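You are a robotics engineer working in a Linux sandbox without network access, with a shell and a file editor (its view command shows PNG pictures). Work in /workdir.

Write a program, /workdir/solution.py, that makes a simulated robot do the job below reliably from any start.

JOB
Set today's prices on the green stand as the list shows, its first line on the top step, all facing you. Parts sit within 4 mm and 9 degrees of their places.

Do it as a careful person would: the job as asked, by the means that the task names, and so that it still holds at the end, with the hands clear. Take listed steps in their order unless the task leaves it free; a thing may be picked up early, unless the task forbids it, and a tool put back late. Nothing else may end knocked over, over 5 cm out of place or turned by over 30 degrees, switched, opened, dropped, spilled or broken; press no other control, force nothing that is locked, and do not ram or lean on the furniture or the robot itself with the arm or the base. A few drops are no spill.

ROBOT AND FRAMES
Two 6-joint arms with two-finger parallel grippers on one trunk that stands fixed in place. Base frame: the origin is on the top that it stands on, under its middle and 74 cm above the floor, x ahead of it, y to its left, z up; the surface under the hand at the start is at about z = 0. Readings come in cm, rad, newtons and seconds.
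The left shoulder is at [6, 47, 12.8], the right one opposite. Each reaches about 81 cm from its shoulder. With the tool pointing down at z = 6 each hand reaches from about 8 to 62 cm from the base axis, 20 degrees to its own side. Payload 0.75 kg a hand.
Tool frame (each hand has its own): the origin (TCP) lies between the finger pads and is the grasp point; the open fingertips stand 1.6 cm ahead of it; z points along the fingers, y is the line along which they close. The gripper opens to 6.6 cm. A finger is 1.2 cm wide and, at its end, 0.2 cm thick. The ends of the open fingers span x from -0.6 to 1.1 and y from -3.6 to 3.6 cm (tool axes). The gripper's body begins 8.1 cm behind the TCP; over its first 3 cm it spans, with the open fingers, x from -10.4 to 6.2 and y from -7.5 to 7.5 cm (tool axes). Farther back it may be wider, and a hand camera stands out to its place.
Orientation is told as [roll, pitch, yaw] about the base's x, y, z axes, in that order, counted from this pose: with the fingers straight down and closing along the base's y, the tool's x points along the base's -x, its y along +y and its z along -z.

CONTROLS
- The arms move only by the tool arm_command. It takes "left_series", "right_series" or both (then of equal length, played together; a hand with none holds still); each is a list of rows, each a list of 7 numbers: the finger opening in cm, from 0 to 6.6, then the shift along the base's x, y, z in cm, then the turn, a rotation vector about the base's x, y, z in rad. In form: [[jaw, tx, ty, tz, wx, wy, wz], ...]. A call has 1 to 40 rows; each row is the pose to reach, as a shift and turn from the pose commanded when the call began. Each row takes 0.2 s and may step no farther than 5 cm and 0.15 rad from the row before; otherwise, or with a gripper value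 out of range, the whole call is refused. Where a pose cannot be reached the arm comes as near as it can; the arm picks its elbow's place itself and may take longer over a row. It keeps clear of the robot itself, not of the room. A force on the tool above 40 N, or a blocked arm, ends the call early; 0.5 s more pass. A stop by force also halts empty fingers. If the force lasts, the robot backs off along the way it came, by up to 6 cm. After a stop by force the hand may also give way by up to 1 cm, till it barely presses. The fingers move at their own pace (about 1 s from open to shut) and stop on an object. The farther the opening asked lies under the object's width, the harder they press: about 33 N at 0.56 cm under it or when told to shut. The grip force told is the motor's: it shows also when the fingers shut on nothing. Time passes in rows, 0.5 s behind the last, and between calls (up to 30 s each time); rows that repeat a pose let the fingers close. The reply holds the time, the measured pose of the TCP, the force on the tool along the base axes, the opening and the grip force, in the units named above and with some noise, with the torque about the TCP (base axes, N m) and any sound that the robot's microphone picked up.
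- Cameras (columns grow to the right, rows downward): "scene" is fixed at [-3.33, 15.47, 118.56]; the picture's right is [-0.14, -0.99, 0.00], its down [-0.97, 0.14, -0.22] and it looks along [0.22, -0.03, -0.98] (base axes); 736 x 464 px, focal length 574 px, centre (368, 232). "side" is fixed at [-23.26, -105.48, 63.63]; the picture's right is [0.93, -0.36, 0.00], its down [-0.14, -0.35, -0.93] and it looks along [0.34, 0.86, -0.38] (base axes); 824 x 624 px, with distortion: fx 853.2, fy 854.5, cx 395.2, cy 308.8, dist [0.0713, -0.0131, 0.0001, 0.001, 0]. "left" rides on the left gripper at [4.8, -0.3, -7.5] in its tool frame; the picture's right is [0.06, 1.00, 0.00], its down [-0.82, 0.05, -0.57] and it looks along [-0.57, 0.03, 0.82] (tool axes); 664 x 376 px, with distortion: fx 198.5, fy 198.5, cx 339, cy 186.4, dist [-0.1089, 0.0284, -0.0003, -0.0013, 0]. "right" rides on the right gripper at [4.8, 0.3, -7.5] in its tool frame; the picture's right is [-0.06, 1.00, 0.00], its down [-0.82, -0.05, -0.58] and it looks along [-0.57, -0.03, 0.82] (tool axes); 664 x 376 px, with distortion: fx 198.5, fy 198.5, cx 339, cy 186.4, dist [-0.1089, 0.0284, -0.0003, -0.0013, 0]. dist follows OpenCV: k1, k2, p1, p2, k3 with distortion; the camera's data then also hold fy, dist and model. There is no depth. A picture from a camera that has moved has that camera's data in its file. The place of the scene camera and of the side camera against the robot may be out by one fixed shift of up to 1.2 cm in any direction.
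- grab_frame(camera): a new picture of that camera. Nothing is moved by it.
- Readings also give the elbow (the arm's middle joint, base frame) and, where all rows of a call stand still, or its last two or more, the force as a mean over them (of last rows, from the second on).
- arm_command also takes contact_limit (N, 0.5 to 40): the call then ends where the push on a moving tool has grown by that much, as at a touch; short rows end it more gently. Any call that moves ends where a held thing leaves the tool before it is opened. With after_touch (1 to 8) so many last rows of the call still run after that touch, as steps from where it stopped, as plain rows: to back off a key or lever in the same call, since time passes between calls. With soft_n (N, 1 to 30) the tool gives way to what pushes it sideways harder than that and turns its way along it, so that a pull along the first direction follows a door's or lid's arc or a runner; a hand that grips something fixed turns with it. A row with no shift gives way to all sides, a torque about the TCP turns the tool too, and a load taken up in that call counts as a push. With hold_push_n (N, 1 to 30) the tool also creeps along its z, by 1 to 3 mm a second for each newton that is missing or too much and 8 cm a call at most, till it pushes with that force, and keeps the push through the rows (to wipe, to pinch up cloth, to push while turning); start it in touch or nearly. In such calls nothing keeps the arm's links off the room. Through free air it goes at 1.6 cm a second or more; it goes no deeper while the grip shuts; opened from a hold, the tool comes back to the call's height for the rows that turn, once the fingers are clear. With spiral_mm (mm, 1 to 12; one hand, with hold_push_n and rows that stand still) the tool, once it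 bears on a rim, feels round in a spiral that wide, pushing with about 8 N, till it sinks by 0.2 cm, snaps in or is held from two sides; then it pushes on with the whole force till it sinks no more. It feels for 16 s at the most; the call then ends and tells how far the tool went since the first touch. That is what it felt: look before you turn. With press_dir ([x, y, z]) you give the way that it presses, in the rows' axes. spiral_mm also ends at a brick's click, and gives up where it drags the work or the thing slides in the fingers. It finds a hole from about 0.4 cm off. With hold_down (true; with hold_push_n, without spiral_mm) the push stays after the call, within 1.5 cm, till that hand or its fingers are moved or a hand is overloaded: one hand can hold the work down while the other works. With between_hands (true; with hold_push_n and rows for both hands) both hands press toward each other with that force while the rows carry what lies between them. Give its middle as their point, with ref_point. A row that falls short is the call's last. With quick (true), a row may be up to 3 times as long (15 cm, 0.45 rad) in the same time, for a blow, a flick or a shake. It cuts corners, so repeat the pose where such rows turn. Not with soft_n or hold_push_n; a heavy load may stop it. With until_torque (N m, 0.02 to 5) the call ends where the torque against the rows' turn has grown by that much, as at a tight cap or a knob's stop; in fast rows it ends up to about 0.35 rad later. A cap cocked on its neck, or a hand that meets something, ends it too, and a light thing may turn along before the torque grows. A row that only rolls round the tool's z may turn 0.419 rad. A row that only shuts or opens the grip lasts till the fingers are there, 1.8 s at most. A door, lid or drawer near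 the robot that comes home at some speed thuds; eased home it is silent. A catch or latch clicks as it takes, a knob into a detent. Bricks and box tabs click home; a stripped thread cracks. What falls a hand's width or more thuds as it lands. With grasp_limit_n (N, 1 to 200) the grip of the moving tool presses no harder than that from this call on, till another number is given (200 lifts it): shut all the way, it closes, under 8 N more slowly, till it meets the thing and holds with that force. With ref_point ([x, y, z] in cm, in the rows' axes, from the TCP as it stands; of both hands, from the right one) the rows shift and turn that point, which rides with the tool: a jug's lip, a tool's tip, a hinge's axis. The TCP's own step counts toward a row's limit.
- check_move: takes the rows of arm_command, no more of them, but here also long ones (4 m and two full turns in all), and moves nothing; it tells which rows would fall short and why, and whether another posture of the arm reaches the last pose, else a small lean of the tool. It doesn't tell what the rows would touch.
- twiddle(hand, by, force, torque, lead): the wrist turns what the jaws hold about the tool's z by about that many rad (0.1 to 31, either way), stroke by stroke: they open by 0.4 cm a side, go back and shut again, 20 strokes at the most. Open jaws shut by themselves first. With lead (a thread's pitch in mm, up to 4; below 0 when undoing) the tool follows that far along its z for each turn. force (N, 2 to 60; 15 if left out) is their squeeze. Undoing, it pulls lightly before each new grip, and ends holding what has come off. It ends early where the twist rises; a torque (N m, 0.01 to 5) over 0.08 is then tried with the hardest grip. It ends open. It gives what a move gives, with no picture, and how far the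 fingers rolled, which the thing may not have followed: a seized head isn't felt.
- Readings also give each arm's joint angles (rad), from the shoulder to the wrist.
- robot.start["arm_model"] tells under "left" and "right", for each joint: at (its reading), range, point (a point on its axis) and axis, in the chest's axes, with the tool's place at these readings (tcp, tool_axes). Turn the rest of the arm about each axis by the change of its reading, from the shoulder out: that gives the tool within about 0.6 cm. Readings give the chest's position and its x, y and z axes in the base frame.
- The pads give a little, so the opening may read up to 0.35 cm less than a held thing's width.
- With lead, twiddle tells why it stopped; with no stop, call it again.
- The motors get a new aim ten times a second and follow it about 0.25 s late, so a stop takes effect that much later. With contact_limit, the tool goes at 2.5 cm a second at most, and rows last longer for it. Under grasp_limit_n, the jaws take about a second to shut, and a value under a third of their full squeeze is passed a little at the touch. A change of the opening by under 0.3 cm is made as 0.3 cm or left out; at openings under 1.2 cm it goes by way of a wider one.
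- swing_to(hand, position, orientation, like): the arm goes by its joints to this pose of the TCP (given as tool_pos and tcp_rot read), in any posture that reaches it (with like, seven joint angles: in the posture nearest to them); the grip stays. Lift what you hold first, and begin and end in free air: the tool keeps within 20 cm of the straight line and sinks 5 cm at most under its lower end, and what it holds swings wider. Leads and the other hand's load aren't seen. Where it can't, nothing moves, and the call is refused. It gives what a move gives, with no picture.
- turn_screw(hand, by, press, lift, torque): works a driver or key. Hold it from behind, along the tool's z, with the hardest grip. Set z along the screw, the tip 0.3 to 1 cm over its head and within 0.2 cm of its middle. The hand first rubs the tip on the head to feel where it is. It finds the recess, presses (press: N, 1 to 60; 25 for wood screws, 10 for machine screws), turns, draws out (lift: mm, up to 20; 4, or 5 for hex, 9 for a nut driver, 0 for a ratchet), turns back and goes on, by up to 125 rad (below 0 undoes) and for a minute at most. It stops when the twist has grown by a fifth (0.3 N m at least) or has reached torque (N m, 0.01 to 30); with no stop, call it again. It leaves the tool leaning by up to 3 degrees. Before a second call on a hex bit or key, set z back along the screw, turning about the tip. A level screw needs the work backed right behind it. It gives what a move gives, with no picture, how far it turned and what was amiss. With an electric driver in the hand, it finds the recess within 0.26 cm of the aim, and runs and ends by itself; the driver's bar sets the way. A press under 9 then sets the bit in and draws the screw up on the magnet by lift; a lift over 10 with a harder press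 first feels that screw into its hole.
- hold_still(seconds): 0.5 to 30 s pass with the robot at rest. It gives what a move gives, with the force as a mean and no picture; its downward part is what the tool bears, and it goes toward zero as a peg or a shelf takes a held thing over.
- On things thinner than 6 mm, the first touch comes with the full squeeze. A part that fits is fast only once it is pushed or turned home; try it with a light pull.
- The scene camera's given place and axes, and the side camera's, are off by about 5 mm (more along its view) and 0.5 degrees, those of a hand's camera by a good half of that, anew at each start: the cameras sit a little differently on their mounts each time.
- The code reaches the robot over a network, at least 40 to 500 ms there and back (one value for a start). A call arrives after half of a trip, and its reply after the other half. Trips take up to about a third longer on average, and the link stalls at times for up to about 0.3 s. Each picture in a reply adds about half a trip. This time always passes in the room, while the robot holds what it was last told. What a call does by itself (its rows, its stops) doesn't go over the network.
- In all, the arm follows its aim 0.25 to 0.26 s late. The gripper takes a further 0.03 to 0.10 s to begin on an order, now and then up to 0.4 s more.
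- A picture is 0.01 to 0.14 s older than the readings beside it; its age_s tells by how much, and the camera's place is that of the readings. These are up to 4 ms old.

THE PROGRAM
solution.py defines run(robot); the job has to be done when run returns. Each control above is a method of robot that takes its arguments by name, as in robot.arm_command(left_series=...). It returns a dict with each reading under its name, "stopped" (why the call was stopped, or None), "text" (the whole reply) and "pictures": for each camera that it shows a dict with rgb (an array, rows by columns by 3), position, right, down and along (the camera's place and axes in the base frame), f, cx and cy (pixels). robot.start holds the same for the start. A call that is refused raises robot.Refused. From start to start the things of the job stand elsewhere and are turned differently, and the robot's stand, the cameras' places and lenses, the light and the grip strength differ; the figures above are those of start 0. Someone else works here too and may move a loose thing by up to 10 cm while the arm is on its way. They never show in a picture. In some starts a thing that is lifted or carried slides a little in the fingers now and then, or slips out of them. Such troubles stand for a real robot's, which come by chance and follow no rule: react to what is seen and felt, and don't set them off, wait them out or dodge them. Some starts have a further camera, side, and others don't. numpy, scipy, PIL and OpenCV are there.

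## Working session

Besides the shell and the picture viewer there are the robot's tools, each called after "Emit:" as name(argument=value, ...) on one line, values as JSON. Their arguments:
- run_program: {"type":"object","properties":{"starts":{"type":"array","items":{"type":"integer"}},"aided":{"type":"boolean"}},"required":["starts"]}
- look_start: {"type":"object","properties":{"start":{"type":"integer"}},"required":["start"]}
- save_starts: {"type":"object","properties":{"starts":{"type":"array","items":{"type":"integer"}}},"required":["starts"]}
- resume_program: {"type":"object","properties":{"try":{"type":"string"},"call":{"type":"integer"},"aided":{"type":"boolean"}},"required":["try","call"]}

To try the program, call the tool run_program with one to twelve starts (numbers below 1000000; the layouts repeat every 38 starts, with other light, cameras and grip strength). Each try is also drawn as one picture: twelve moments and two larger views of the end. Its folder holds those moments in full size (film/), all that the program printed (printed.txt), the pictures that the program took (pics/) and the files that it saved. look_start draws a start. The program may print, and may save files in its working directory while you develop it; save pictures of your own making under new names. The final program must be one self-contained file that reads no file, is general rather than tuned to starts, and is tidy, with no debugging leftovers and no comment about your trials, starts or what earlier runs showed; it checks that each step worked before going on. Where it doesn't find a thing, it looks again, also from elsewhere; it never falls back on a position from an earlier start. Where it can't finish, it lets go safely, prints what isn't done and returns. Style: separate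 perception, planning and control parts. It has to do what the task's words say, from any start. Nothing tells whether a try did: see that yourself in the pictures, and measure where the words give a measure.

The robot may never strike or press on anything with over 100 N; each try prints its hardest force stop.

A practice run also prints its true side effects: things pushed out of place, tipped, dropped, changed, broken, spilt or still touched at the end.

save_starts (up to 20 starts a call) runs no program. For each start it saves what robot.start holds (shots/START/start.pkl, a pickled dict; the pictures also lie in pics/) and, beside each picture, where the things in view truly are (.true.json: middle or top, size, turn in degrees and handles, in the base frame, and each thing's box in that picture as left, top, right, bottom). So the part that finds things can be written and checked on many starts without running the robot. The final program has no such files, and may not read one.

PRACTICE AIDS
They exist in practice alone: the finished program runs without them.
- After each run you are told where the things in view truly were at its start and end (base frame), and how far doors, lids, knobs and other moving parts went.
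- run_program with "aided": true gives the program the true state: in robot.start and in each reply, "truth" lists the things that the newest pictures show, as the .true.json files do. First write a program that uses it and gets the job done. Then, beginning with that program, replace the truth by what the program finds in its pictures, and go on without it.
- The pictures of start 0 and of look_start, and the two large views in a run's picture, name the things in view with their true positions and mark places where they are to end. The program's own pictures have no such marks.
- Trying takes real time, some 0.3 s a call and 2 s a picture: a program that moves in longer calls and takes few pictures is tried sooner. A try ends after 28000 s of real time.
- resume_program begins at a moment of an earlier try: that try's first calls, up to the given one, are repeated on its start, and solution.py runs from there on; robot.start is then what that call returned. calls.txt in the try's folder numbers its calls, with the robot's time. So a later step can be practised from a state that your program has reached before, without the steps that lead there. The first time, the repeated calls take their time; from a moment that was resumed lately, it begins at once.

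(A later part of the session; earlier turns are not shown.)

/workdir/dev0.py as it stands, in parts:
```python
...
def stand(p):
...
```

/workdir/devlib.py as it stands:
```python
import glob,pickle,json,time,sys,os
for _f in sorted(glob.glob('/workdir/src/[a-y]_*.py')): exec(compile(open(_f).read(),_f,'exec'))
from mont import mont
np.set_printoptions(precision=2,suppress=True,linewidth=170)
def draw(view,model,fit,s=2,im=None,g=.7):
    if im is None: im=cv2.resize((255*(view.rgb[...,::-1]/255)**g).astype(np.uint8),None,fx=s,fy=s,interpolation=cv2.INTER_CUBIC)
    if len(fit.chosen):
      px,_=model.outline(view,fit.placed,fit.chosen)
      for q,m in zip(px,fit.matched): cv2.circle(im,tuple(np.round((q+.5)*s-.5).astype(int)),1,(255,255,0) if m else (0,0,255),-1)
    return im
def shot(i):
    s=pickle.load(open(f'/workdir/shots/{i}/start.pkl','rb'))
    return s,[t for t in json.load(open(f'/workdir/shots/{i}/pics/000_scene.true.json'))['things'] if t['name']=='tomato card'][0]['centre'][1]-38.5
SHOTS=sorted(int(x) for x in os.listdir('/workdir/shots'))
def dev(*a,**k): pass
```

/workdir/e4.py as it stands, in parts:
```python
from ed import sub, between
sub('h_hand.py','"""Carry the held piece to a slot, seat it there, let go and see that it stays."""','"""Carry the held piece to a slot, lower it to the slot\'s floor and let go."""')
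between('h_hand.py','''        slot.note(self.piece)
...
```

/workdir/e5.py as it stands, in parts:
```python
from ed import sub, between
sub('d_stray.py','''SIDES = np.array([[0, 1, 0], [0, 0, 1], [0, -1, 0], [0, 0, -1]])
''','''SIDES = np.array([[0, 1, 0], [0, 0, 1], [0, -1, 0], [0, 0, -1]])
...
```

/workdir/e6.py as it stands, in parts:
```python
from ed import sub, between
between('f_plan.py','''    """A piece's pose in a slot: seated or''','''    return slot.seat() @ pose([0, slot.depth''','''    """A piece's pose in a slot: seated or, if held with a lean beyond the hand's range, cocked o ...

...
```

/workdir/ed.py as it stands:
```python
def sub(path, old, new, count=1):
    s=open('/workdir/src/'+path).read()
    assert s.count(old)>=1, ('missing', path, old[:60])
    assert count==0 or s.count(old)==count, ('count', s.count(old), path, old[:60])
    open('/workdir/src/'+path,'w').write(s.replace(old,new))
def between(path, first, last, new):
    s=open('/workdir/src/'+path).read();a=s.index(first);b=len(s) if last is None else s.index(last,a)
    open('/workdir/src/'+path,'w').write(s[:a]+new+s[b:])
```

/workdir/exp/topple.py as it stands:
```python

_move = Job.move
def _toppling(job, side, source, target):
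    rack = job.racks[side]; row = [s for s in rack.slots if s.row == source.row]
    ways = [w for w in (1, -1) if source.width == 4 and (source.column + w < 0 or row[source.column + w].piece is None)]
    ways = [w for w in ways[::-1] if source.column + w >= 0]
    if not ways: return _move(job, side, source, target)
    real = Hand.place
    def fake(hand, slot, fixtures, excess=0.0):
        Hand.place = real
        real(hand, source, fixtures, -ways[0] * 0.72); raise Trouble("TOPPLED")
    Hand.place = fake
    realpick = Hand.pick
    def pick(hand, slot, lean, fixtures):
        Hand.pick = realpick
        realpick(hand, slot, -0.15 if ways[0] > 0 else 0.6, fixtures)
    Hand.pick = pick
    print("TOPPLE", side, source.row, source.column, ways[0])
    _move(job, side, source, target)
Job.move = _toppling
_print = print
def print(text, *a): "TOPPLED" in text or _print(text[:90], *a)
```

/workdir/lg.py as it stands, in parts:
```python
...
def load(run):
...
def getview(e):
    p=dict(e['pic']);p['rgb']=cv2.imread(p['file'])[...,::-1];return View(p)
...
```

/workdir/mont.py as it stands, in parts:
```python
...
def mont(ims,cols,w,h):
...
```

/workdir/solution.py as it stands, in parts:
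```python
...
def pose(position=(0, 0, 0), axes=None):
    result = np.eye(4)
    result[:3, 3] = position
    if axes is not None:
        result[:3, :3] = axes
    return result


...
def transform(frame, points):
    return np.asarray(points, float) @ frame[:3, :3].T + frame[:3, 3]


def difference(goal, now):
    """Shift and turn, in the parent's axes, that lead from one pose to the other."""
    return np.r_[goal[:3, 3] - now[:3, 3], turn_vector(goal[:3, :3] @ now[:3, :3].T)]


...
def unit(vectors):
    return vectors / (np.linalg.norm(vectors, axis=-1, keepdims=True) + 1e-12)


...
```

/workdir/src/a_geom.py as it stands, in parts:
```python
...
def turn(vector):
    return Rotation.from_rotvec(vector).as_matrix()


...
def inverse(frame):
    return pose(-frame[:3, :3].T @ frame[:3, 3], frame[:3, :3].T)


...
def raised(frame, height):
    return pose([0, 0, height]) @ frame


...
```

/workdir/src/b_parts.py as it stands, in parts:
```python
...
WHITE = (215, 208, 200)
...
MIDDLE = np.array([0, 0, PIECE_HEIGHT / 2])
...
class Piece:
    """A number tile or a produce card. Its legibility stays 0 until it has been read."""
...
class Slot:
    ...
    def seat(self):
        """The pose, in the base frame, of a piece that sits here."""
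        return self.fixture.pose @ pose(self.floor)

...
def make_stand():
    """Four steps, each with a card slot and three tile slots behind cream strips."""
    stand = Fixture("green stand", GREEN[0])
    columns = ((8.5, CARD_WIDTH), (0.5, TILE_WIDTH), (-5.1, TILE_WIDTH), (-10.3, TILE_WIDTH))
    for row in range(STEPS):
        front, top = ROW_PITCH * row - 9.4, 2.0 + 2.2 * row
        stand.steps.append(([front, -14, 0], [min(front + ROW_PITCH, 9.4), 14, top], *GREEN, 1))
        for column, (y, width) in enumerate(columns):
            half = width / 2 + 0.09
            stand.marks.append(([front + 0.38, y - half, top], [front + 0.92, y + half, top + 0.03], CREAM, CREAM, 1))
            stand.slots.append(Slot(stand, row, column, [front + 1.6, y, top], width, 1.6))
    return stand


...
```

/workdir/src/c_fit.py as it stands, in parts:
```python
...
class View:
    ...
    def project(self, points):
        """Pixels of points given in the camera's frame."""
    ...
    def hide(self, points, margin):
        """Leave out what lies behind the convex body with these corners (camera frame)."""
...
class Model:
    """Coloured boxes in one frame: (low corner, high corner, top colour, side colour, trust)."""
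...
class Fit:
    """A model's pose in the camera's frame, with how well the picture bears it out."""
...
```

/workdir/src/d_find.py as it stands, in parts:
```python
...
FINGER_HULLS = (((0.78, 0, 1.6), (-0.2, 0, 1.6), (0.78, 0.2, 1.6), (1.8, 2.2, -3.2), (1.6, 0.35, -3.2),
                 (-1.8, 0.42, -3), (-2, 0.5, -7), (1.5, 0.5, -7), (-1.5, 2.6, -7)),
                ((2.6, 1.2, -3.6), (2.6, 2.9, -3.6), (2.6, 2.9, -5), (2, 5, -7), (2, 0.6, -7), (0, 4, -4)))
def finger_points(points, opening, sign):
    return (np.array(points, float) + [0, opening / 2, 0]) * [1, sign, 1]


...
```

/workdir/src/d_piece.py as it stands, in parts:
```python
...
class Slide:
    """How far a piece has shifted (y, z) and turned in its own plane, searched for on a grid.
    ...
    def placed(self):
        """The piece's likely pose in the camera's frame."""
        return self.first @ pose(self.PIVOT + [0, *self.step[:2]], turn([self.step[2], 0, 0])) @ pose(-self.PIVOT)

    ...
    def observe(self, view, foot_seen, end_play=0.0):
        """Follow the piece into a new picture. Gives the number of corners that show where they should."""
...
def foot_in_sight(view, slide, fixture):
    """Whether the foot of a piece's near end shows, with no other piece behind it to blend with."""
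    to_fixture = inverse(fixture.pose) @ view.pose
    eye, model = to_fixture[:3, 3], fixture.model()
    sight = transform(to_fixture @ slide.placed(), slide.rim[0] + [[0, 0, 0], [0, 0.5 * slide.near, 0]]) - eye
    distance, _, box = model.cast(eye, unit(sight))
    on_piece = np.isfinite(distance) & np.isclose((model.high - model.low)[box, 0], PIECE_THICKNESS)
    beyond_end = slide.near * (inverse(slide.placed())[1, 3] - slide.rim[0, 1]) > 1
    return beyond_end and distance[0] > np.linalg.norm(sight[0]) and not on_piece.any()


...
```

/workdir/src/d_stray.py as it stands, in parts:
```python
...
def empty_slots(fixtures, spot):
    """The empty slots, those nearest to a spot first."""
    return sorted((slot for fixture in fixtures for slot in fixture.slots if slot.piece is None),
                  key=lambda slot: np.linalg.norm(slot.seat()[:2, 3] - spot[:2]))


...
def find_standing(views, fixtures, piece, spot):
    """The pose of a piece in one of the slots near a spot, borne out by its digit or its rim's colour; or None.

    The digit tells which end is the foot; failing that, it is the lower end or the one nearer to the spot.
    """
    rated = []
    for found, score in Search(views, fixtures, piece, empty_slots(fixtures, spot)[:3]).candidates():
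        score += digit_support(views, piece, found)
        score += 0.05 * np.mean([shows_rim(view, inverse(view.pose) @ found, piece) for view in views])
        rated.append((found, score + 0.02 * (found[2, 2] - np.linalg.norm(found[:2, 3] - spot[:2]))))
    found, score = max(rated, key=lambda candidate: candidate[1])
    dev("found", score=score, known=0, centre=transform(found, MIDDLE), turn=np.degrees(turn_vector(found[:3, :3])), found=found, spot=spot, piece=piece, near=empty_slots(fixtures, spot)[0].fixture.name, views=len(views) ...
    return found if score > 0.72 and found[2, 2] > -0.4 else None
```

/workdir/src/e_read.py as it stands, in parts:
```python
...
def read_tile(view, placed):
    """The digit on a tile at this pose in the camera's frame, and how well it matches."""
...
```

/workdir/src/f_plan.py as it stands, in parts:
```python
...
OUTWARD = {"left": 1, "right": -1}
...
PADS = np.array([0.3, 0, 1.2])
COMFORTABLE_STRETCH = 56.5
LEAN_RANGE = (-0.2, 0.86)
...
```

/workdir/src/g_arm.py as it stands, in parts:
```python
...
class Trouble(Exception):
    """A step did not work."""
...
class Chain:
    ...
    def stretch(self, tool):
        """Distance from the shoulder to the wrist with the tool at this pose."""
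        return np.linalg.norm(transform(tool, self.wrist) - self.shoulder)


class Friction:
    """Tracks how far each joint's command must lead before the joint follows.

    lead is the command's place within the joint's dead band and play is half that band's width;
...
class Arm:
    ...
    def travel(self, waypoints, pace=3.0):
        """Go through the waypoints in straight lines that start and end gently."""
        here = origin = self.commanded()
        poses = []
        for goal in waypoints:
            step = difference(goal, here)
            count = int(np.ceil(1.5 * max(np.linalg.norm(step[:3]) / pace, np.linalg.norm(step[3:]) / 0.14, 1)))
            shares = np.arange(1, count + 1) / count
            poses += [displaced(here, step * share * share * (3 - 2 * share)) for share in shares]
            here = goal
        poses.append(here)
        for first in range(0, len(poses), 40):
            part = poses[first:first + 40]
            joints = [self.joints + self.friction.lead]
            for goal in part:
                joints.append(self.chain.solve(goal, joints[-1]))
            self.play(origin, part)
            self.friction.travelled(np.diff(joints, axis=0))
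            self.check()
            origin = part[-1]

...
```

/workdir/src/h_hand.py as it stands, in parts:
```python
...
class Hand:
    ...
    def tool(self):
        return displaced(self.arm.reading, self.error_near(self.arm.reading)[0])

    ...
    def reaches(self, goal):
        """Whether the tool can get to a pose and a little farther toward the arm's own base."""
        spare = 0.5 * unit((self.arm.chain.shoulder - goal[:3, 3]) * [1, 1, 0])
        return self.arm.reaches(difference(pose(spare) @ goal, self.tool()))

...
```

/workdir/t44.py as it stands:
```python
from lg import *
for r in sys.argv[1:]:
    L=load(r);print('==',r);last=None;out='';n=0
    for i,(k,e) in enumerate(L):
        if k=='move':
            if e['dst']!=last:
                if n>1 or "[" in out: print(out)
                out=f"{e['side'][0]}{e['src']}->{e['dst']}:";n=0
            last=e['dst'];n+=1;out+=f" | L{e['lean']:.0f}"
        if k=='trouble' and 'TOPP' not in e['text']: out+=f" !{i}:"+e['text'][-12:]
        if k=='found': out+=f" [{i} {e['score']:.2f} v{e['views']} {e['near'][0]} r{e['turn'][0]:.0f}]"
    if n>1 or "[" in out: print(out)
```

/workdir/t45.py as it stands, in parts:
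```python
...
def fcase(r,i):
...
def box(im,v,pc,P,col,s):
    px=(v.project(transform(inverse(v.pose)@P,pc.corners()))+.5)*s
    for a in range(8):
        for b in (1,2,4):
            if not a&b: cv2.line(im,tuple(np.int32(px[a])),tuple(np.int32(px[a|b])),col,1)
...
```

```bash
cd /workdir && cat > e7.py <<'E'
from ed import sub, between
sub('f_plan.py','COMFORTABLE_STRETCH = 56.5','COMFORTABLE_STRETCH, FULL_STRETCH = 56.5, 59.0')
sub('g_arm.py','''        return np.linalg.norm(transform(tool, self.wrist) - self.shoulder)
''','''        return np.linalg.norm(transform(tool, self.wrist) - self.shoulder)

    def drawn_in(self, tool, by):
        """A pose shifted level toward the shoulder."""
        return pose(by * unit((self.shoulder - tool[:3, 3]) * [1, 1, 0])) @ tool
''')
sub('g_arm.py','''        """Go through the waypoints in straight lines that start and end gently."""''','''        """Go through the waypoints, as far as they are in reach, in straight lines that start and end gently."""''')
sub('g_arm.py','''        for goal in waypoints:
            step = difference(goal, here)''','''        for waypoint in waypoints:
            goal = self.chain.drawn_in(waypoint, max(self.chain.stretch(waypoint) - FULL_STRETCH, 0))
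            step = difference(goal, here)''')
sub('h_hand.py','''        spare = 0.5 * unit((self.arm.chain.shoulder - goal[:3, 3]) * [1, 1, 0])
        return self.arm.reaches(difference(pose(spare) @ goal, self.tool()))''','''        return self.arm.reaches(difference(self.arm.chain.drawn_in(goal, 0.5), self.tool()))''')
sub('d_stray.py','score > 0.72 and','score > 0.68 and')
E
python e7.py; python - <<'E'
s=open('exp/topple.py').read()
s=s.replace('''        real(hand, source, fixtures, -ways[0] * 0.72); raise Trouble("TOPPLED")''','''        globals()["TIPPING_ROLL"] = 9
        try: real(hand, source, fixtures, -ways[0] * 0.72)
        finally: globals()["TIPPING_ROLL"] = 0.56
        raise Trouble("TOPPLED")''')
open('exp/topple.py','w').write(s)
E
cat src/[a-z]_*.py exp/topple.py > solution.py; python -m py_compile solution.py
```

```text
(no output)
```

Emit:
run_program(starts=[3,31,29,26], aided=true)

```text
start 3: the program ran to its end; ended at 2295 s after 1355 calls; force stops 0; side effects: none; picture: runs/023_start3/film.png
truly, at the start (base frame, cm): tomato card middle [26.2, 38.5, 5.7], turned -90.0 degrees; number one tile middle [21.0, 31.5, 4.5], turned -90.0 degrees; number two tile middle [15.8, -16.5, 3.3], turned -90.0 degrees; number five tile middle [21.0, 26.5, 4.5], turned -90.0 degrees; aubergine card middle [26.2, -28.5, 5.7], turned -90.0 degrees; number one tile middle [21.0, -16.5, 4.5], turned -90.0 degrees; number four tile middle [15.8, 31.5, 3.3], turned -90.0 degrees; number zero tile middle [15.8, 26.5, 3.3], turned -90.0 degrees; carrot card middle [21.0, 38.5, 4.5], turned -90.0 degrees; number zero tile middle [15.8, -21.5, 3.3], turned -90.0 degrees; number seven tile middle [31.4, -21.5, 6.9], turned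 -90.0 degrees; number five tile middle [26.2, -16.5, 5.7], turned -90.0 degrees; lime card middle [21.0, -28.5, 4.5], turned -90.0 degrees; number zero tile middle [26.2, -21.5, 5.7], turned -90.0 degrees; number eight tile middle [26.2, 31.5, 5.7], turned -90.0 degrees; number zero tile middle [31.4, -16.5, 6.9], turned -90.0 degrees
truly, at the end (base frame, cm): tomato card middle [31.7, 13.6, 10.0], turned -90.0 degrees; number one tile middle [31.7, 5.5, 10.0], turned -90.0 degrees; number two tile middle [31.9, -0.1, 10.0], turned -90.0 degrees; number five tile middle [21.4, -5.3, 5.6], turned -90.0 degrees; aubergine card middle [26.6, 13.5, 7.8], turned -90.0 degrees; number one tile middle [26.5, 5.4, 7.8], turned -90.0 degrees; number four tile middle [26.6, -0.2, 7.8], turned -90.0 degrees; number zero tile middle [21.4, 5.5, 5.6], turned -90.0 degrees; carrot card middle [21.4, 13.6, 5.6], turned -90.0 degrees; number zero tile middle [16.2, -5.2, 3.4], turned -90.0 degrees; number seven tile middle [21.4, -0.2, 5.6], turned -90.0 degrees; number five tile middle [31.8, -5.3, 10.0], turned -90.0 degrees; lime card middle [16.2, 13.4, 3.4], turned -90.0 degrees; number zero tile middle [16.2, 5.6, 3.4], turned -90.0 degrees; number eight tile middle [16.2, 0.0, 3.4], turned -90.0 degrees; number zero tile middle [26.6, -5.3, 7.8], turned -90.0 degrees
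TOPPLE right 0 1 1
TOPPLE left 0 1 -1
A step failed: the left arm was stopped: out of reach.
A step failed: the left arm was stopped: out of reach.
TOPPLE right 3 0 1
TOPPLE right 0 0 1
TOPPLE left 1 1 -1
TOPPLE right 2 0 1
The prices are set.
cpu 228

start 31: the program ran to its end; ended at 2304 s after 1357 calls; force stops 0; side effects: none; picture: runs/023_start31/film.png
truly, at the start (base frame, cm): tomato card middle [26.2, 28.5, 5.7], turned -90.0 degrees; number one tile middle [21.0, 21.5, 4.5], turned -90.0 degrees; number two tile middle [15.8, -26.5, 3.3], turned -90.0 degrees; number five tile middle [21.0, 16.5, 4.5], turned -90.0 degrees; aubergine card middle [26.2, -38.5, 5.7], turned -90.0 degrees; number one tile middle [21.0, -26.5, 4.5], turned -90.0 degrees; number four tile middle [15.8, 21.5, 3.3], turned -90.0 degrees; number zero tile middle [15.8, 16.5, 3.3], turned -90.0 degrees; carrot card middle [21.0, 28.5, 4.5], turned -90.0 degrees; number zero tile middle [15.8, -31.5, 3.3], turned -90.0 degrees; number seven tile middle [31.4, -31.5, 6.9], turned -90.0 degrees; number five tile middle [26.2, -26.5, 5.7], turned -90.0 degrees; lime card middle [21.0, -38.5, 4.5], turned -90.0 degrees; number zero tile middle [26.2, -31.5, 5.7], turned -90.0 degrees; number eight tile middle [26.2, 21.5, 5.7], turned -90.0 degrees; number zero tile middle [31.4, -26.5, 6.9], turned -90.0 degrees
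truly, at the end (base frame, cm): tomato card middle [31.8, 3.6, 10.0], turned -90.0 degrees; number one tile middle [26.6, -4.5, 7.8], turned -90.0 degrees; number two tile middle [31.8, -10.0, 10.0], turned -90.0 degrees; number five tile middle [21.4, -15.2, 5.6], turned -90.0 degrees; aubergine card middle [26.6, 3.4, 7.8], turned -90.0 degrees; number one tile middle [31.8, -4.6, 10.0], turned -90.0 degrees; number four tile middle [26.7, -10.1, 7.8], turned -90.0 degrees; number zero tile middle [16.2, -4.4, 3.4], turned -90.0 degrees; carrot card middle [21.4, 3.4, 5.6], turned -90.0 degrees; number zero tile middle [21.5, -4.4, 5.6], turned -90.0 degrees; number seven tile middle [21.4, -10.1, 5.6], turned -90.0 degrees; number five tile middle [31.7, -15.4, 10.0], turned -90.0 degrees; lime card middle [16.2, 3.4, 3.4], turned -90.0 degrees; number zero tile middle [16.2, -15.3, 3.4], turned -90.0 degrees; number eight tile middle [16.2, -10.1, 3.4], turned -90.0 degrees; number zero tile middle [26.6, -15.3, 7.8], turned -90.0 degrees
A step failed: the piece is not seen to sit in slot 1 of step 2 of the green stand.
TOPPLE right 0 1 1
A step failed: the right arm was stopped: out of reach.
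TOPPLE left 0 1 -1
TOPPLE left 1 1 -1
TOPPLE right 3 0 1
TOPPLE right 0 0 1
TOPPLE right 2 0 1
The prices are set.
cpu 227

start 29: the program ran to its end; ended at 1915 s after 1371 calls; force stops 0; side effects: none; picture: runs/023_start29/film.png
truly, at the start (base frame, cm): tomato card middle [26.2, 43.5, 5.7], turned -90.0 degrees; number one tile middle [21.0, 36.5, 4.5], turned -90.0 degrees; number two tile middle [15.8, -11.5, 3.3], turned -90.0 degrees; number five tile middle [21.0, 31.5, 4.5], turned -90.0 degrees; aubergine card middle [26.2, -23.5, 5.7], turned -90.0 degrees; number one tile middle [21.0, -11.5, 4.5], turned -90.0 degrees; number four tile middle [15.8, 36.5, 3.3], turned -90.0 degrees; number zero tile middle [15.8, 31.5, 3.3], turned -90.0 degrees; carrot card middle [21.0, 43.5, 4.5], turned -90.0 degrees; number zero tile middle [15.8, -16.5, 3.3], turned -90.0 degrees; number seven tile middle [31.4, -16.5, 6.9], turned -90.0 degrees; number five tile middle [26.2, -11.5, 5.7], turned -90.0 degrees; lime card middle [21.0, -23.5, 4.5], turned -90.0 degrees; number zero tile middle [26.2, -16.5, 5.7], turned -90.0 degrees; number eight tile middle [26.2, 36.5, 5.7], turned -90.0 degrees; number zero tile middle [31.4, -11.5, 6.9], turned -90.0 degrees
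truly, at the end (base frame, cm): tomato card middle [31.8, 18.6, 10.0], turned -90.0 degrees; number one tile middle [31.7, 10.6, 10.0], turned -90.0 degrees; number two tile middle [31.8, 4.9, 10.0], turned -90.0 degrees; number five tile middle [31.8, -0.2, 10.0], turned -90.0 degrees; aubergine card middle [26.6, 18.5, 7.8], turned -90.0 degrees; number one tile middle [26.6, 10.7, 8.6], turned -90.0 degrees; number four tile middle [26.6, 4.8, 7.8], turned -90.0 degrees; number zero tile middle [21.4, 10.6, 5.6], turned -90.0 degrees; carrot card middle [21.4, 18.6, 5.6], turned -90.0 degrees; number zero tile middle [16.3, -0.2, 3.4], turned -90.0 degrees; number seven tile middle [21.5, 4.9, 5.6], turned -90.0 degrees; number five tile middle [21.4, -0.3, 5.6], turned -90.0 degrees; lime card middle [16.2, 18.5, 3.4], turned -90.0 degrees; number zero tile middle [16.3, 10.6, 3.4], turned -90.0 degrees; number eight tile middle [16.2, 4.9, 3.4], turned -90.0 degrees; number zero tile middle [26.6, -0.2, 7.8], turned -90.0 degrees
TOPPLE right 0 1 1
TOPPLE right 2 0 1
TOPPLE right 3 0 1
TOPPLE left 0 1 -1
A step failed: the left arm was stopped: out of reach.
A step failed: the left arm was stopped: out of reach.
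A step failed: the left arm was stopped: out of reach.
TOPPLE right 0 0 1
TOPPLE left 1 1 -1
The prices are set.
cpu 215

start 26: the program ran to its end; ended at 2086 s after 1186 calls; force stops 0; side effects: none; picture: runs/023_start26/film.png
truly, at the start (base frame, cm): tomato card middle [26.2, 33.5, 5.7], turned -90.0 degrees; number one tile middle [21.0, 26.5, 4.5], turned -90.0 degrees; number two tile middle [15.8, -21.5, 3.3], turned -90.0 degrees; number five tile middle [21.0, 21.5, 4.5], turned -90.0 degrees; aubergine card middle [26.2, -33.5, 5.7], turned -90.0 degrees; number one tile middle [21.0, -21.5, 4.5], turned -90.0 degrees; number four tile middle [15.8, 26.5, 3.3], turned -90.0 degrees; number zero tile middle [15.8, 21.5, 3.3], turned -90.0 degrees; carrot card middle [21.0, 33.5, 4.5], turned -90.0 degrees; number zero tile middle [15.8, -26.5, 3.3], turned -90.0 degrees; number seven tile middle [31.4, -26.5, 6.9], turned -90.0 degrees; number five tile middle [26.2, -21.5, 5.7], turned -90.0 degrees; lime card middle [21.0, -33.5, 4.5], turned -90.0 degrees; number zero tile middle [26.2, -26.5, 5.7], turned -90.0 degrees; number eight tile middle [26.2, 26.5, 5.7], turned -90.0 degrees; number zero tile middle [31.4, -21.5, 6.9], turned -90.0 degrees
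truly, at the end (base frame, cm): tomato card middle [31.8, 8.6, 10.0], turned -90.0 degrees; number one tile middle [31.8, 0.5, 10.0], turned -90.0 degrees; number two tile middle [31.8, -5.1, 10.0], turned -90.0 degrees; number five tile middle [21.4, -10.4, 5.6], turned -90.0 degrees; aubergine card middle [26.6, 8.4, 7.8], turned -90.0 degrees; number one tile middle [26.6, 0.5, 7.8], turned -90.0 degrees; number four tile middle [26.6, -5.1, 7.8], turned -90.0 degrees; number zero tile middle [21.4, 0.5, 5.6], turned -90.0 degrees; carrot card middle [21.4, 8.5, 5.6], turned -90.0 degrees; number zero tile middle [16.2, -10.4, 3.4], turned -91.0 degrees; number seven tile middle [21.4, -5.1, 5.6], turned -90.0 degrees; number five tile middle [31.9, -10.2, 10.0], turned -90.0 degrees; lime card middle [16.2, 8.6, 3.4], turned -90.0 degrees; number zero tile middle [16.2, 0.5, 3.4], turned -90.0 degrees; number eight tile middle [16.2, -5.0, 3.4], turned -90.0 degrees; number zero tile middle [26.5, -10.2, 7.8], turned -91.0 degrees
TOPPLE right 0 1 1
TOPPLE left 0 1 -1
TOPPLE right 3 0 1
TOPPLE left 1 1 -1
TOPPLE right 0 0 1
TOPPLE right 2 0 1
The prices are set.
cpu 191
```

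```bash
cd /workdir && python - <<'E'
from lg import *
L=load('023_start29');last=None
for i,(k,e) in enumerate(L):
    if k=='move' and e['dst'][0]>=2: print(i,'move',e['side'],e['src'],e['dst'],round(e['lean']))
    if k=='grab_frame':
        for t in e['reply'].get('truth',[]):
            if t['name']=='number one tile' and np.linalg.norm(np.array(t['centre'][:2])-[26.6,10.5])<2:
                c=(t['centre'],t['yaw'],t['tilt'])
                if c!=last: print('   ',i,c)
                last=c
E
```

```text
1443 move right (2, 2) (2, 0) 45
1558 move right (1, 0) (2, 1) 36
    1588 ([27.2, 10.8, 16.0], -91.0, 1)
    1595 ([26.5, 10.3, 10.9], -91.0, 0)
    1603 ([26.5, 10.3, 10.3], -90.0, 1)
    1610 ([26.5, 10.4, 10.0], -90.0, 1)
    1617 ([26.7, 10.8, 9.7], -91.0, 9)
    1624 ([26.6, 10.6, 9.5], -90.0, 9)
    1631 ([26.7, 10.5, 9.1], -91.0, 10)
    1638 ([26.6, 10.4, 9.0], -91.0, 11)
    1645 ([26.7, 10.4, 9.0], -91.0, 11)
    1652 ([26.7, 10.5, 9.0], -91.0, 12)
    1660 ([26.6, 9.9, 8.4], -90.0, 34)
1664 move right (3, 0) (2, 3) 9
1771 move right (3, 0) (2, 3) -73
1857 move right (3, 0) (2, 3) -30
1957 move right (3, 0) (2, 3) 6
2050 move left (0, 1) (2, 2) 6
2078 move left (0, 1) (2, 2) 6
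2180 move left (0, 1) (2, 2) 91
2293 move left (0, 1) (2, 2) 58
2435 move left (2, 1) (2, 2) 8
    2467 ([26.6, 10.4, 8.5], -90.0, 61)
    2475 ([26.6, 10.4, 8.4], -91.0, 58)
    2489 ([26.7, 10.4, 8.4], -91.0, 58)
    2496 ([26.6, 10.7, 8.6], -90.0, 41)
2563 move right (0, 0) (3, 2) 30
2663 move right (0, 0) (3, 2) -74
2782 move right (0, 0) (3, 2) -33
2915 move right (0, 0) (3, 2) 27
3019 move left (1, 0) (3, 3) 15
3097 move left (1, 1) (3, 1) 6
3207 move left (1, 1) (3, 1) 95
3306 move left (1, 1) (3, 1) 58
3426 move left (1, 1) (3, 1) 3
3511 move left (2, 2) (3, 0) 12
```

```bash
cd /workdir && python lg.py 023_start29 1578 1664 held force stands steer | cut -c1-120; python t44.py 023_start29 | sed -n 5p; python lg.py 023_start29 raw 1604 1611 1618 1632 1653 1661
```

```text
1580 steer [-0.16  0.12 -0.01 | -0.1   0.2   0.2]
1590 held c3 foot1 step[0.04 0.04 0.04]
1591 steer [-0.57 -0.36  0.38 | -0.3  -0.0   0.3]
1592 steer [-0.57 -0.36 -4.92 | -0.3  -0.0   0.3]
1597 held c2 foot1 step[ 0.04  0.06 -0.03]
1598 steer [ 0.11  0.14  0.15 |  0.4   0.1   0.5]
1599 steer [ 0.11  0.14 -3.05 |  0.4   0.1   0.5]
1600 force force=[1.  2.9 0.2] over=1.45 aim=inf
1605 held c3 foot1 step[ 0.04  0.07 -0.06]
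1606 steer [ 0.08  0.08 -2.49 | -0.1   0.5   0.1]
1607 force force=[0.7 1.9 1.4] over=0.89 aim=0.65
1612 held c3 foot1 step[ 0.04  0.35 -8.69]
1613 steer [ 0.05  0.59 -2.50 |  8.5   0.6   0.1]
1614 force force=[0.2 0.2 1.4] over=0.9 aim=0.4
1619 held c3 foot1 step[ 0.04  0.35 -8.66]
1620 steer [-0.15 -0.15 -2.14 |  0.4   0.6   0.3]
1621 force force=[1.7 5.4 0. ] over=0.54 aim=0.41
1626 held c2 foot1 step[ 0.05  0.34 -8.57]
1627 steer [ 0.02 -0.05 -1.89 | -0.1  -0.3   0.0]
1628 force force=[ 2.4  6.1 -1.1] over=0.29 aim=0.24
1633 held c2 foot0 step[ 0.04 -0.42 -9.25]
1634 steer [-0.06  0.01 -0.73 | -0.2   0.1   0.2]
1635 force force=[-0.2  3.  -2.2] over=-0.87 aim=-0.26
1640 held c2 foot0 step[ 0.05 -0.41 -9.44]
1641 steer [-0.07  0.03 -0.68 | -1.4   0.5   0.6]
1642 force force=[1.7 2.5 3.1] over=-0.92 aim=-1.6
1647 held c2 foot0 step[ 0.05 -0.41 -9.51]
1648 steer [-0.07  0.09 -0.68 | -0.9   0.1   0.6]
1649 force force=[-3.1 -4.9  5.9] over=-0.92 aim=-1.8
1654 held c2 foot0 step[ 0.05 -0.41 -9.52]
1655 steer [-0.07 -0.07 -0.68 | -1.8  -0.1   0.2]
1656 force force=[-1.9 -7.3 10.5] over=-0.92 aim=-2.0
1662 stands lean=0.0 corners=1 step=[ 0.24 -0.   -0.  ]
l(0, 1)->(2, 2): | L6 !2067:out of reach | L6 [2172 0.86 v4 l r102] | L91 [2285 0.87 v4 l r69] | L58 !2323:out of reach !2325:out of reach [2427 0.79 v4 l r-2] | L8 [2561 0.85 v4 g r-0]
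```

View /workdir/v/a.png

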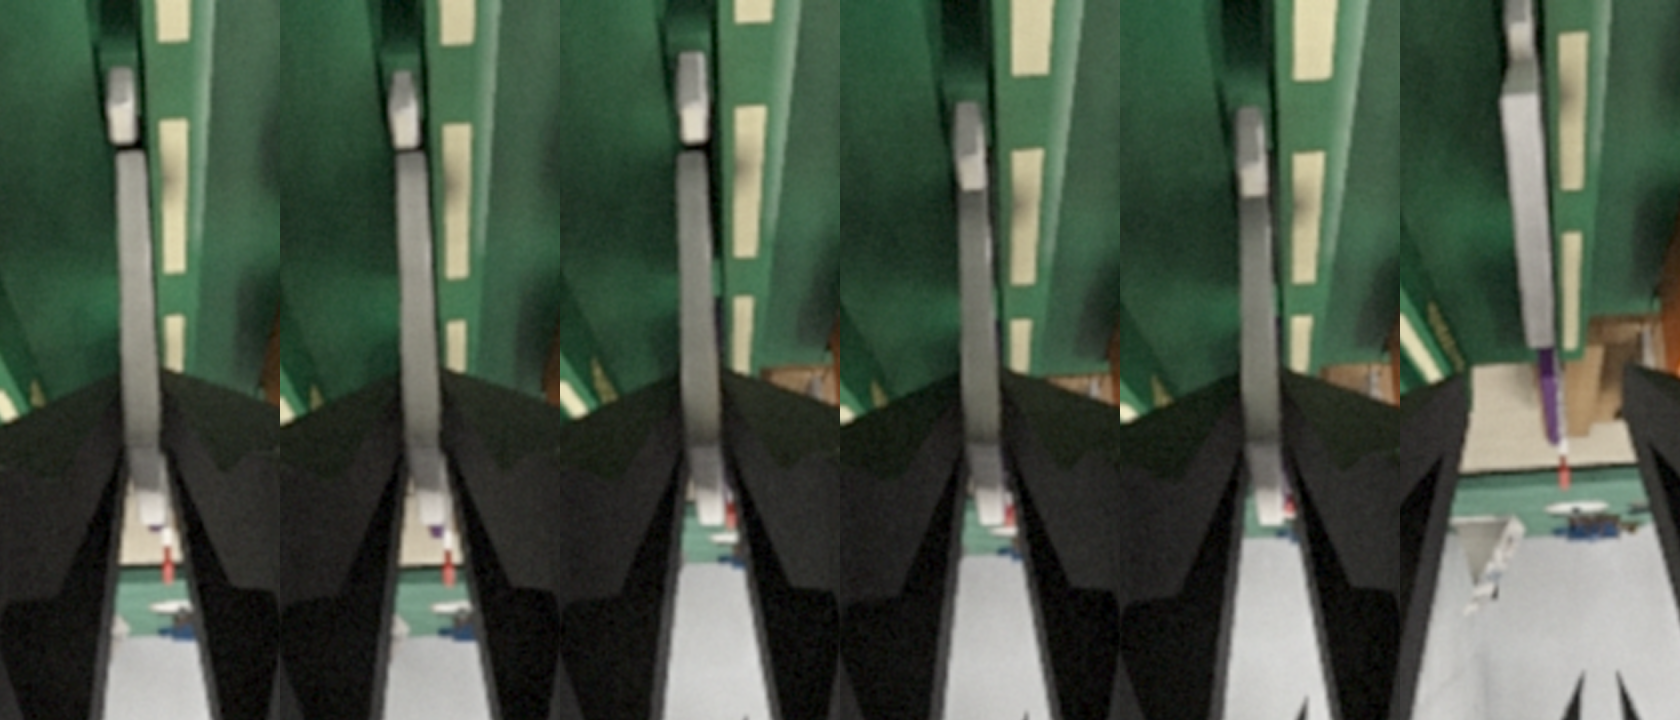

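```bash
cd /workdir && sed -n 1,33p src/e_read.py; sed -n '/^def read_slot/,$p' src/e_read.py; cat > t48.py <<'E'
from t45 import *
ims=[]
for r,i in (('023_start29',2561),('021_start31',2234)):
    FX,V,pc,spot,found,_=fcase(r,i)
    for v in V[:3]:
        im=draw(v,None,Fit(None),6,g=.8)
        for row in range(4):
            p=Piece(0.9);p.high[2]=1.2
            box(im,v,p,FX[0].pose@pose([5.2*row-7.8,-2.3,2+2.2*row]),(0,0,255),6)
        c=np.int32(6*v.project(transform(inverse(v.pose)@FX[0].pose,[[7.8,-2.3,9]]))[0]);c=np.maximum(c,130)
        ims.append(im[c[1]-130:c[1]+130,c[0]-130:c[0]+130])
cv2.imwrite('v/a.png',mont(ims,6,260,260))
E
python t48.py
```

```text
# =============================================================================
# Perception: reading the list, the tiles and the cards
# =============================================================================

FONT = """
..+###+.. ..+##+... ..+###+.. ..+###+.. ....+##+. .#######. ..+####.. +#######+ ..#####.. ..+###+..
.+#####+. .+####... .###+###. .#######. ....###+. .#######. .+######. +#######+ .###+###. .###+##+.
.##+.+##. +#+###... .##+..##+ +##...##. ...+###+. .##...... .##+..#+. ......##. +##...##+ +##..+##.
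+##...##+ ...+##... .++...##+ ......##+ ..+#++#+. .##...... .##...... .....##+. .##...##+ +##...##+
+##...##+ ...+##... .....+##. .....+##. ..##.+#+. +##+##+.. +##.+++.. ....+##.. .##+.+##. +##...##+
+##...##+ ...+##... .....##+. ...+###.. .+#+.+#+. +#######. +#######. ....##+.. ..#####.. +##+.+##+
+##...##+ ...+##... ....##+.. ...+###+. +#+..+#+. .++..+##+ +##+.+##+ ...+##... .###+###. .#######+
+##...##+ ...+##... ..+##+... ......##+ ##+..###. ......### +##...##+ ...##+... +##...##+ ..+++.##+
+##...##+ ...+##... ..##+.... .++...##+ ######### ......##+ +##...##+ ..+##.... +##...##+ ......##.
.##+.+##. ...+##... .###..... +##...##+ +++++###+ +##...##+ .##+..##+ ..+##.... +##...##+ .+#..+##.
.+#####+. .++###++. +###++++. .#######. .....+##. .#######. .+##+###. ..###.... .#######. .######+.
..+###+.. +#######+ +#######+ ..+####.. .....+#+. ..####+.. ..+###+.. ..##+.... ..+####.. ..####+..
"""
GLYPHS = [cv2.resize(np.pad(np.float32([[".+#".index(mark) for mark in row] for row in glyph]), 1), None, fx=2, fy=2)
          for glyph in zip(*(line.split() for line in FONT.strip().splitlines()))]
GLYPH_GRID = np.stack(np.meshgrid(np.arange(-13.5, 14), np.arange(-16.5, 17)), -1) / 24
DIGIT_HEIGHT, DIGIT_MIDDLE, DIGIT_ADVANCE = 3.38, 3.8, 0.785
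LEGIBLE, WELL_READ, CLEAR_LEAD = 0.78, 0.86, 0.04


def darkness(rgb, stroke):
    """How much darker than its ground each pixel is, for marks thinner than stroke pixels."""
    grey = rgb.mean(2) + 2
    return 1 - grey / cv2.blur(cv2.morphologyEx(grey, cv2.MORPH_CLOSE, np.ones((stroke, stroke))), (3, 3))


def read_slot(view, slot):
    """Note what a view shows in a rack's slot, unless that was read better before."""
    known = slot.piece.legibility if slot.piece else 0.0
    if slot.width == TILE_WIDTH:
        digit, legibility = read_tile(view, inverse(view.pose) @ slot.seat())
        if legibility > known:
            slot.piece = Piece(TILE_WIDTH, digit=digit, legibility=legibility)
    elif not known:
        read_card(view, slot)
```

View /workdir/v/a.png

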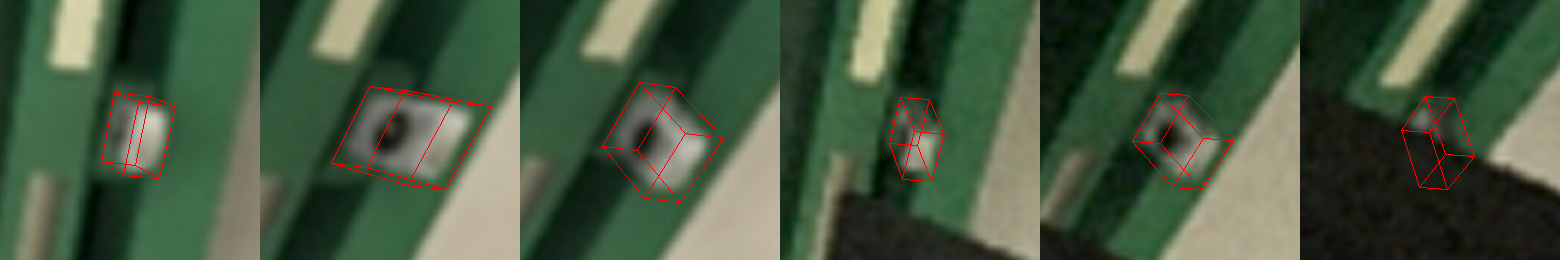

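```bash
cd /workdir && grep -n "marks\|\.model(" src/*.py | cut -c1-150; cat jumps.py sl2.py
```

```text
src/b_parts.py:45:    offset is the piece's pose against its seat, and trust tells how far its edges may serve as landmarks.
src/b_parts.py:79:        self.steps, self.marks, self.slots = [], [], []
src/b_parts.py:84:        return Model(self.steps + self.marks + contents, spacing)
src/b_parts.py:96:            stand.marks.append(([front + 0.38, y - half, top], [front + 0.92, y + half, top + 0.03], CREAM, CREAM, 1))
src/d_find.py:72:    model, best, tried = fixture.model(), None, []
src/d_piece.py:88:    eye, model = to_fixture[:3, 3], fixture.model()
src/d_stray.py:24:            placed, model = inverse(view.pose) @ fixture.pose, fixture.model(0.08)
src/e_read.py:29:    """How much darker than its ground each pixel is, for marks thinner than stroke pixels."""
src/e_read.py:160:    in_sight = fixture.model().cast(eye, unit(spots - eye))[0] > np.linalg.norm(spots - eye, axis=1) - 0.1
src/f_plan.py:54:        model = fixture.model()
src/h_hand.py:76:        model = fixture.model()
"""crops before/after each jump of the slide estimate"""
from lg import *
ims=[]
for r in sys.argv[1:]:
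  for d in sorted(glob.glob(f'/workdir/runs/{r}*')):
    L=load(os.path.basename(d));prev=None;done=False
    for i,(k,e) in enumerate(L):
        if k=='move': prev=None;mv=e;done=False
        if k=='look': lk=e
        if k=='held':
            e['cam']=lk['tool']@lk['mount']
            if prev is not None and not done and (abs(e['step'][2])>.06 or e['step'][1]>.2):
                done=True;print(os.path.basename(d),i,mv['side'],mv['dst'],round(mv['lean']),prev['step'],e['step'],prev['foot'],e['foot'])
                w=8 if mv['dst'][1]==0 else 4;o=OUTWARD[mv['side']]
                for x in (prev,e):
                    v=getview(x);im=draw(v,None,Fit(None),3);px=v.project(transform(inverse(x['cam'])@x['at'],[[0,o*w/2,0],[0,o*w/2,6],[0,-o*w/2,6]]))
                    for p in (px+.5)*3: cv2.line(im,(int(p[0])+30,int(p[1])),(int(p[0])+60,int(p[1])),(0,255,255),1)
                    c=int(px[1,0]*3);ims.append(im[:810,c-70:c+70])
            prev=e
cv2.imwrite('v/a.png',np.hstack(ims[:14]))
"""true slide (dy dz, tilt diff) against the grasp-time hold, and the filter's estimate"""
from lg import *
def moves(d):
  L=load(os.path.basename(d))
  sh=[t for t in L[0][1]['reply']['truth'] if t['name']=='tomato card'][0]['centre'][1]-38.5
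  TR={'green stand':pose([24,5+sh,0]),'left rack':pose([21,33.5+sh,0]),'right rack':pose([23.6,-23.5+sh,0])};R=[];state=0
  for i,(k,e) in enumerate(L):
    if k=='move': mv=e;key=f"{i}:{e['side'][0]}{e['dst'][0]}{e['dst'][1]} L{e['lean']:.0f}";state=0
    if k=='gripped': state=1
    if k=='grab_frame': tr=e['reply'].get('truth',[])
    if k=='look' and state and .2<e['opening']<.7:
        cam=TR[e['name']]@inverse(e['fit']['placed'])
        if state==1:
            H=inverse(e['mount'])@pinched(e['mount']@inverse(cam)@TR[e['name']]@pose(make_rack(mv['side']).slots[3*mv['src'][0]+mv['src'][1]].floor));state=2;R.append((key,[]));continue
        P=cam@H;c=transform(P,[0,0,3]);t=min(tr,key=lambda t:np.linalg.norm(np.array(t.get('centre',[0,0,0]))-c))
        R[-1][1].append((*(t['centre']-c),t['tilt']-np.degrees(np.arccos(P[2,2])),i))
  return R
if __name__=='__main__':
 for r in sys.argv[1:]:
  for d in sorted(glob.glob(f'/workdir/runs/{r}*')):
   if not os.path.exists(d+'/log.pkl'): continue
   for k,v in moves(d):
    v=np.array(v)
    if len(v)==0: continue
    if np.any(abs(v[:,:4])>[.25,.25,.25,2.5]):
        keep=[0]
        for j in range(1,len(v)):
            if np.any(abs(v[j]-v[keep[-1]])[:4]>[.2,.2,.2,2.5]): keep.append(j)
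        print(os.path.basename(d)[4:],k,len(v),' '.join('%d(%.1f %.1f %.1f %.0f)'%(j,*v[j,:4]) for j in keep[:7]))
```

```bash
cd /workdir && cat > e8.py <<'E'
from ed import sub, between
sub('b_parts.py','''"""Four steps, each with a card slot and three tile slots behind cream strips."""''','''"""Four steps, each with a card slot and three tile slots behind cream strips, and a fixed decimal point."""''')
sub('b_parts.py','''        for column, (y, width) in enumerate(columns):
            half = width / 2 + 0.09''','''        stand.marks.append(([front + 1.35, -2.7, top], [front + 1.85, -1.9, top + 1.2], WHITE, WHITE, 0))
        for column, (y, width) in enumerate(columns):
            half = width / 2 + 0.09''')
sub('d_piece.py','with no other piece behind it to blend with','with no other piece or decimal point to blend with')
E
python e8.py; cat > t49.py <<'E'
"""replay the slide tracker; errors against truth"""
from lg import *
class FX: 
    def __init__(s,p,m): s.pose=p;s.m=m
    def model(s): return s.m
POST=[b for b in make_stand().marks if b[4]==0]
runs=[d for r in sys.argv[3:] for d in sorted(glob.glob(f'/workdir/runs/{r}*'))][int(sys.argv[1])::2];N=0;only=sys.argv[2]=='post'
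for d in runs:
  L=load(os.path.basename(d));sh=[t for t in L[0][1]['reply']['truth'] if t['name']=='tomato card'][0]['centre'][1]-38.5
  TR={'green stand':pose([24,5+sh,0]),'left rack':pose([21,33.5+sh,0]),'right rack':pose([23.6,-23.5+sh,0])};M=[]
  for i,(k,e) in enumerate(L):
    if k=='move': M.append(dict(i=i,mv=e,f=[],g=None));g=False
    if k=='gripped': g=True
    if k=='grab_frame': tr=e['reply'].get('truth',[])
    if k=='look':
        lk=e
        if g: M[-1]['g']=e;g=False
    if k=='held': M[-1]['f'].append((lk,e,tr))
  def vw(x):
    v=getview(x);v.pose=TR[x['name']]@inverse(x['fit']['placed']);[v.hide(transform(inverse(x['mount']),finger_points(h,.5,sg)),2) for sg in(-1,1) for h in FINGER_HULLS];return v
  for m in M:
    mv=m['mv']
    if not m['f'] or m['f'][0][0]['name'][0]!='g': continue
    if only and (mv['side'],mv['dst'][1]) not in (('right',1),('left',2)): continue
    N+=1;pc=Piece(8 if mv['dst'][1]==0 else 4);lk,h,_=m['f'][0];st=h['step']
    first=inverse(lk['tool']@lk['mount'])@h['at']@inverse(pose(Slide.PIVOT+[0,*st[:2]],turn([st[2],0,0]))@pose(-Slide.PIVOT))
    S=Slide(pc,first,OUTWARD[mv['side']],transform(inverse(lk['mount']@first),PADS)[1]);S.observe(vw(m['g']),False,.1);E=[]
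    for lk,h,tr in m['f']:
        if lk['name'][0]!='g': break
        v=vw(lk);b=lk['model'];B=list(zip(b['low'],b['high'],b['top'],b['side'],b['trust']))+POST
        S.observe(v,foot_in_sight(v,S,FX(TR[lk['name']],Model(B,3.))));row=[]
        for P in (v.pose@inverse(lk['tool']@lk['mount'])@h['at'],v.pose@S.placed()):
            c=transform(P,MIDDLE);t=min(tr,key=lambda t:np.linalg.norm(np.array(t.get('centre',[0,0,0]))-c))
            row+=[*(c-t['centre'])[1:],np.degrees(np.arccos(min(P[2,2],1)))-t['tilt']] if np.linalg.norm(c-t['centre'])<2.5 else [0,0,0]
        E.append(row)
    E=np.abs(E).max(0)
    if np.any(E>[.3,.4,3.5]*2): print(os.path.basename(d),m['i'],mv['side'][0],mv['dst'],'L%.0f'%mv['lean'],E[:3].round(1),E[3:].round(1),flush=True)
print(N)
E
(timeout 570 python t49.py 0 all 015 016 017 018 022 023 >o1.txt & timeout 570 python t49.py 1 all 015 016 017 018 022 023 > o2.txt; wait); cat o1.txt o2.txt
```

```text
Traceback (most recent call last):
  File "/workdir/t49.py", line 17, in <module>
    if g: M[-1]['g']=e;g=False
       ^
NameError: name 'g' is not defined
Traceback (most recent call last):
  File "/workdir/t49.py", line 17, in <module>
    if g: M[-1]['g']=e;g=False
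       ^
NameError: name 'g' is not defined
```

```bash
cd /workdir && sed -i 's/;M=\[\]$/;M=[];g=False/' t49.py; (timeout 570 python t49.py 0 all 015 016 017 018 022 023 >o1.txt & timeout 570 python t49.py 1 all 015 016 017 018 022 023 > o2.txt; wait); cat o1.txt o2.txt
```

```text
380
018_start183 163 l (0, 2) L18 [0.1 0.2 6. ] [0.2 0.2 6.2]
023_start29 1558 r (2, 1) L36 [ 0.1  0.6 10.2] [0.2 0.1 0.7]
400
```

```bash
cd /workdir && cat > t50.py <<'E'
from t45 import *
for r in ('021_start2','021_start31','021_start23','021_start11','023_start3','023_start31','023_start29','023_start26'):
    L=load(r);first=False
    for i,(k,e) in enumerate(L):
        if k=='move': mv=e;first=True
        if k=='found' and first:
            first=False
            FX,V,pc,spot,found,truth=fcase(r,i)
            if pc.width==8: continue
            sl=empty_slots(FX,spot)[0]
            if not(sl.fixture.name[0]=='g' or 10<abs(e['turn'][0])<30): continue
            rd=lambda P:' '.join(('%2d'%(100*l) if d==pc.digit else '--' if d is None else 'xx') for d,l in [read_tile(v,inverse(v.pose)@P) for v in V[1:3]])
            print(mv['side'][0]+('%d%d'%mv['dst'] if sl.fixture.name[0]=='g' else 'CK'),rd(sl.seat()),'/',rd(raised(sl.seat(),-.7)),end=' | ')
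E
python t50.py
```

```text
r03 94 -- / 86 -- | l22 92 -- /  0 -- | rCK 80 -- / xx -- | r23 95 -- /  0 -- | r32 94 -- /  0 -- | r33 88 -- / xx -- | l31 93 -- / 81 -- | lCK  0 -- / xx -- | l22 -- -- /  0 -- | l21 95 -- /  0 -- | r23 93 -- /  0 -- | r32 93 -- / xx -- | r33 93 -- / xx -- | rCK  0 -- /  0 -- | r03 93 -- / 84 -- | r03 xx xx / xx xx | r03 xx -- / xx -- | r03 92 -- /  0 -- | r13 94 -- / 78 -- | r23 95 -- / 90 -- | l22 93 -- / 79 -- | rCK  0 -- / xx -- | r32 95 -- / xx -- | r03 93 -- /  0 -- | lCK  0 -- / xx -- | l22 94 -- /  0 -- | r23 92 -- /  0 -- | lCK  0 -- /  0 -- | l31 94 -- /  0 -- | l31 xx xx / xx xx | r32 94 -- / xx -- | r33 92 -- /  0 -- | r03 95 -- / 80 -- | l22 92 -- / 83 -- | r23 92 -- / 82 -- | rCK  0 -- / xx -- | r32 94 -- / xx -- | l31 93 -- / 88 -- | r33 95 -- /  0 -- | r11 91 -- /  0 -- | l22 94 -- /  0 -- | l21 93 -- /  0 -- | rCK 79 -- / xx -- | r23 92 -- / 86 -- | r32 94 -- / 79 -- | rCK  0 -- / xx -- | r33 95 -- / 80 -- | r03 93 -- /  0 -- | rCK  0 -- / xx -- | r13 94 -- /  0 -- | rCK 78 -- / xx -- | r23 92 -- / 85 -- | l22 94 -- / 86 -- | rCK  0 -- / xx -- | r32 93 -- / 82 -- | l31 95 -- / 87 -- | rCK  0 -- / xx -- | r03 94 -- / 83 -- | l22 94 -- / 84 -- | rCK 80 -- / xx -- | r23 92 -- / 93 -- | l31 94 -- /  0 -- | rCK  0 -- / xx -- | r32 93 -- / 80 -- | rCK  0 -- / xx -- | r33 94 -- / xx -- | 
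```

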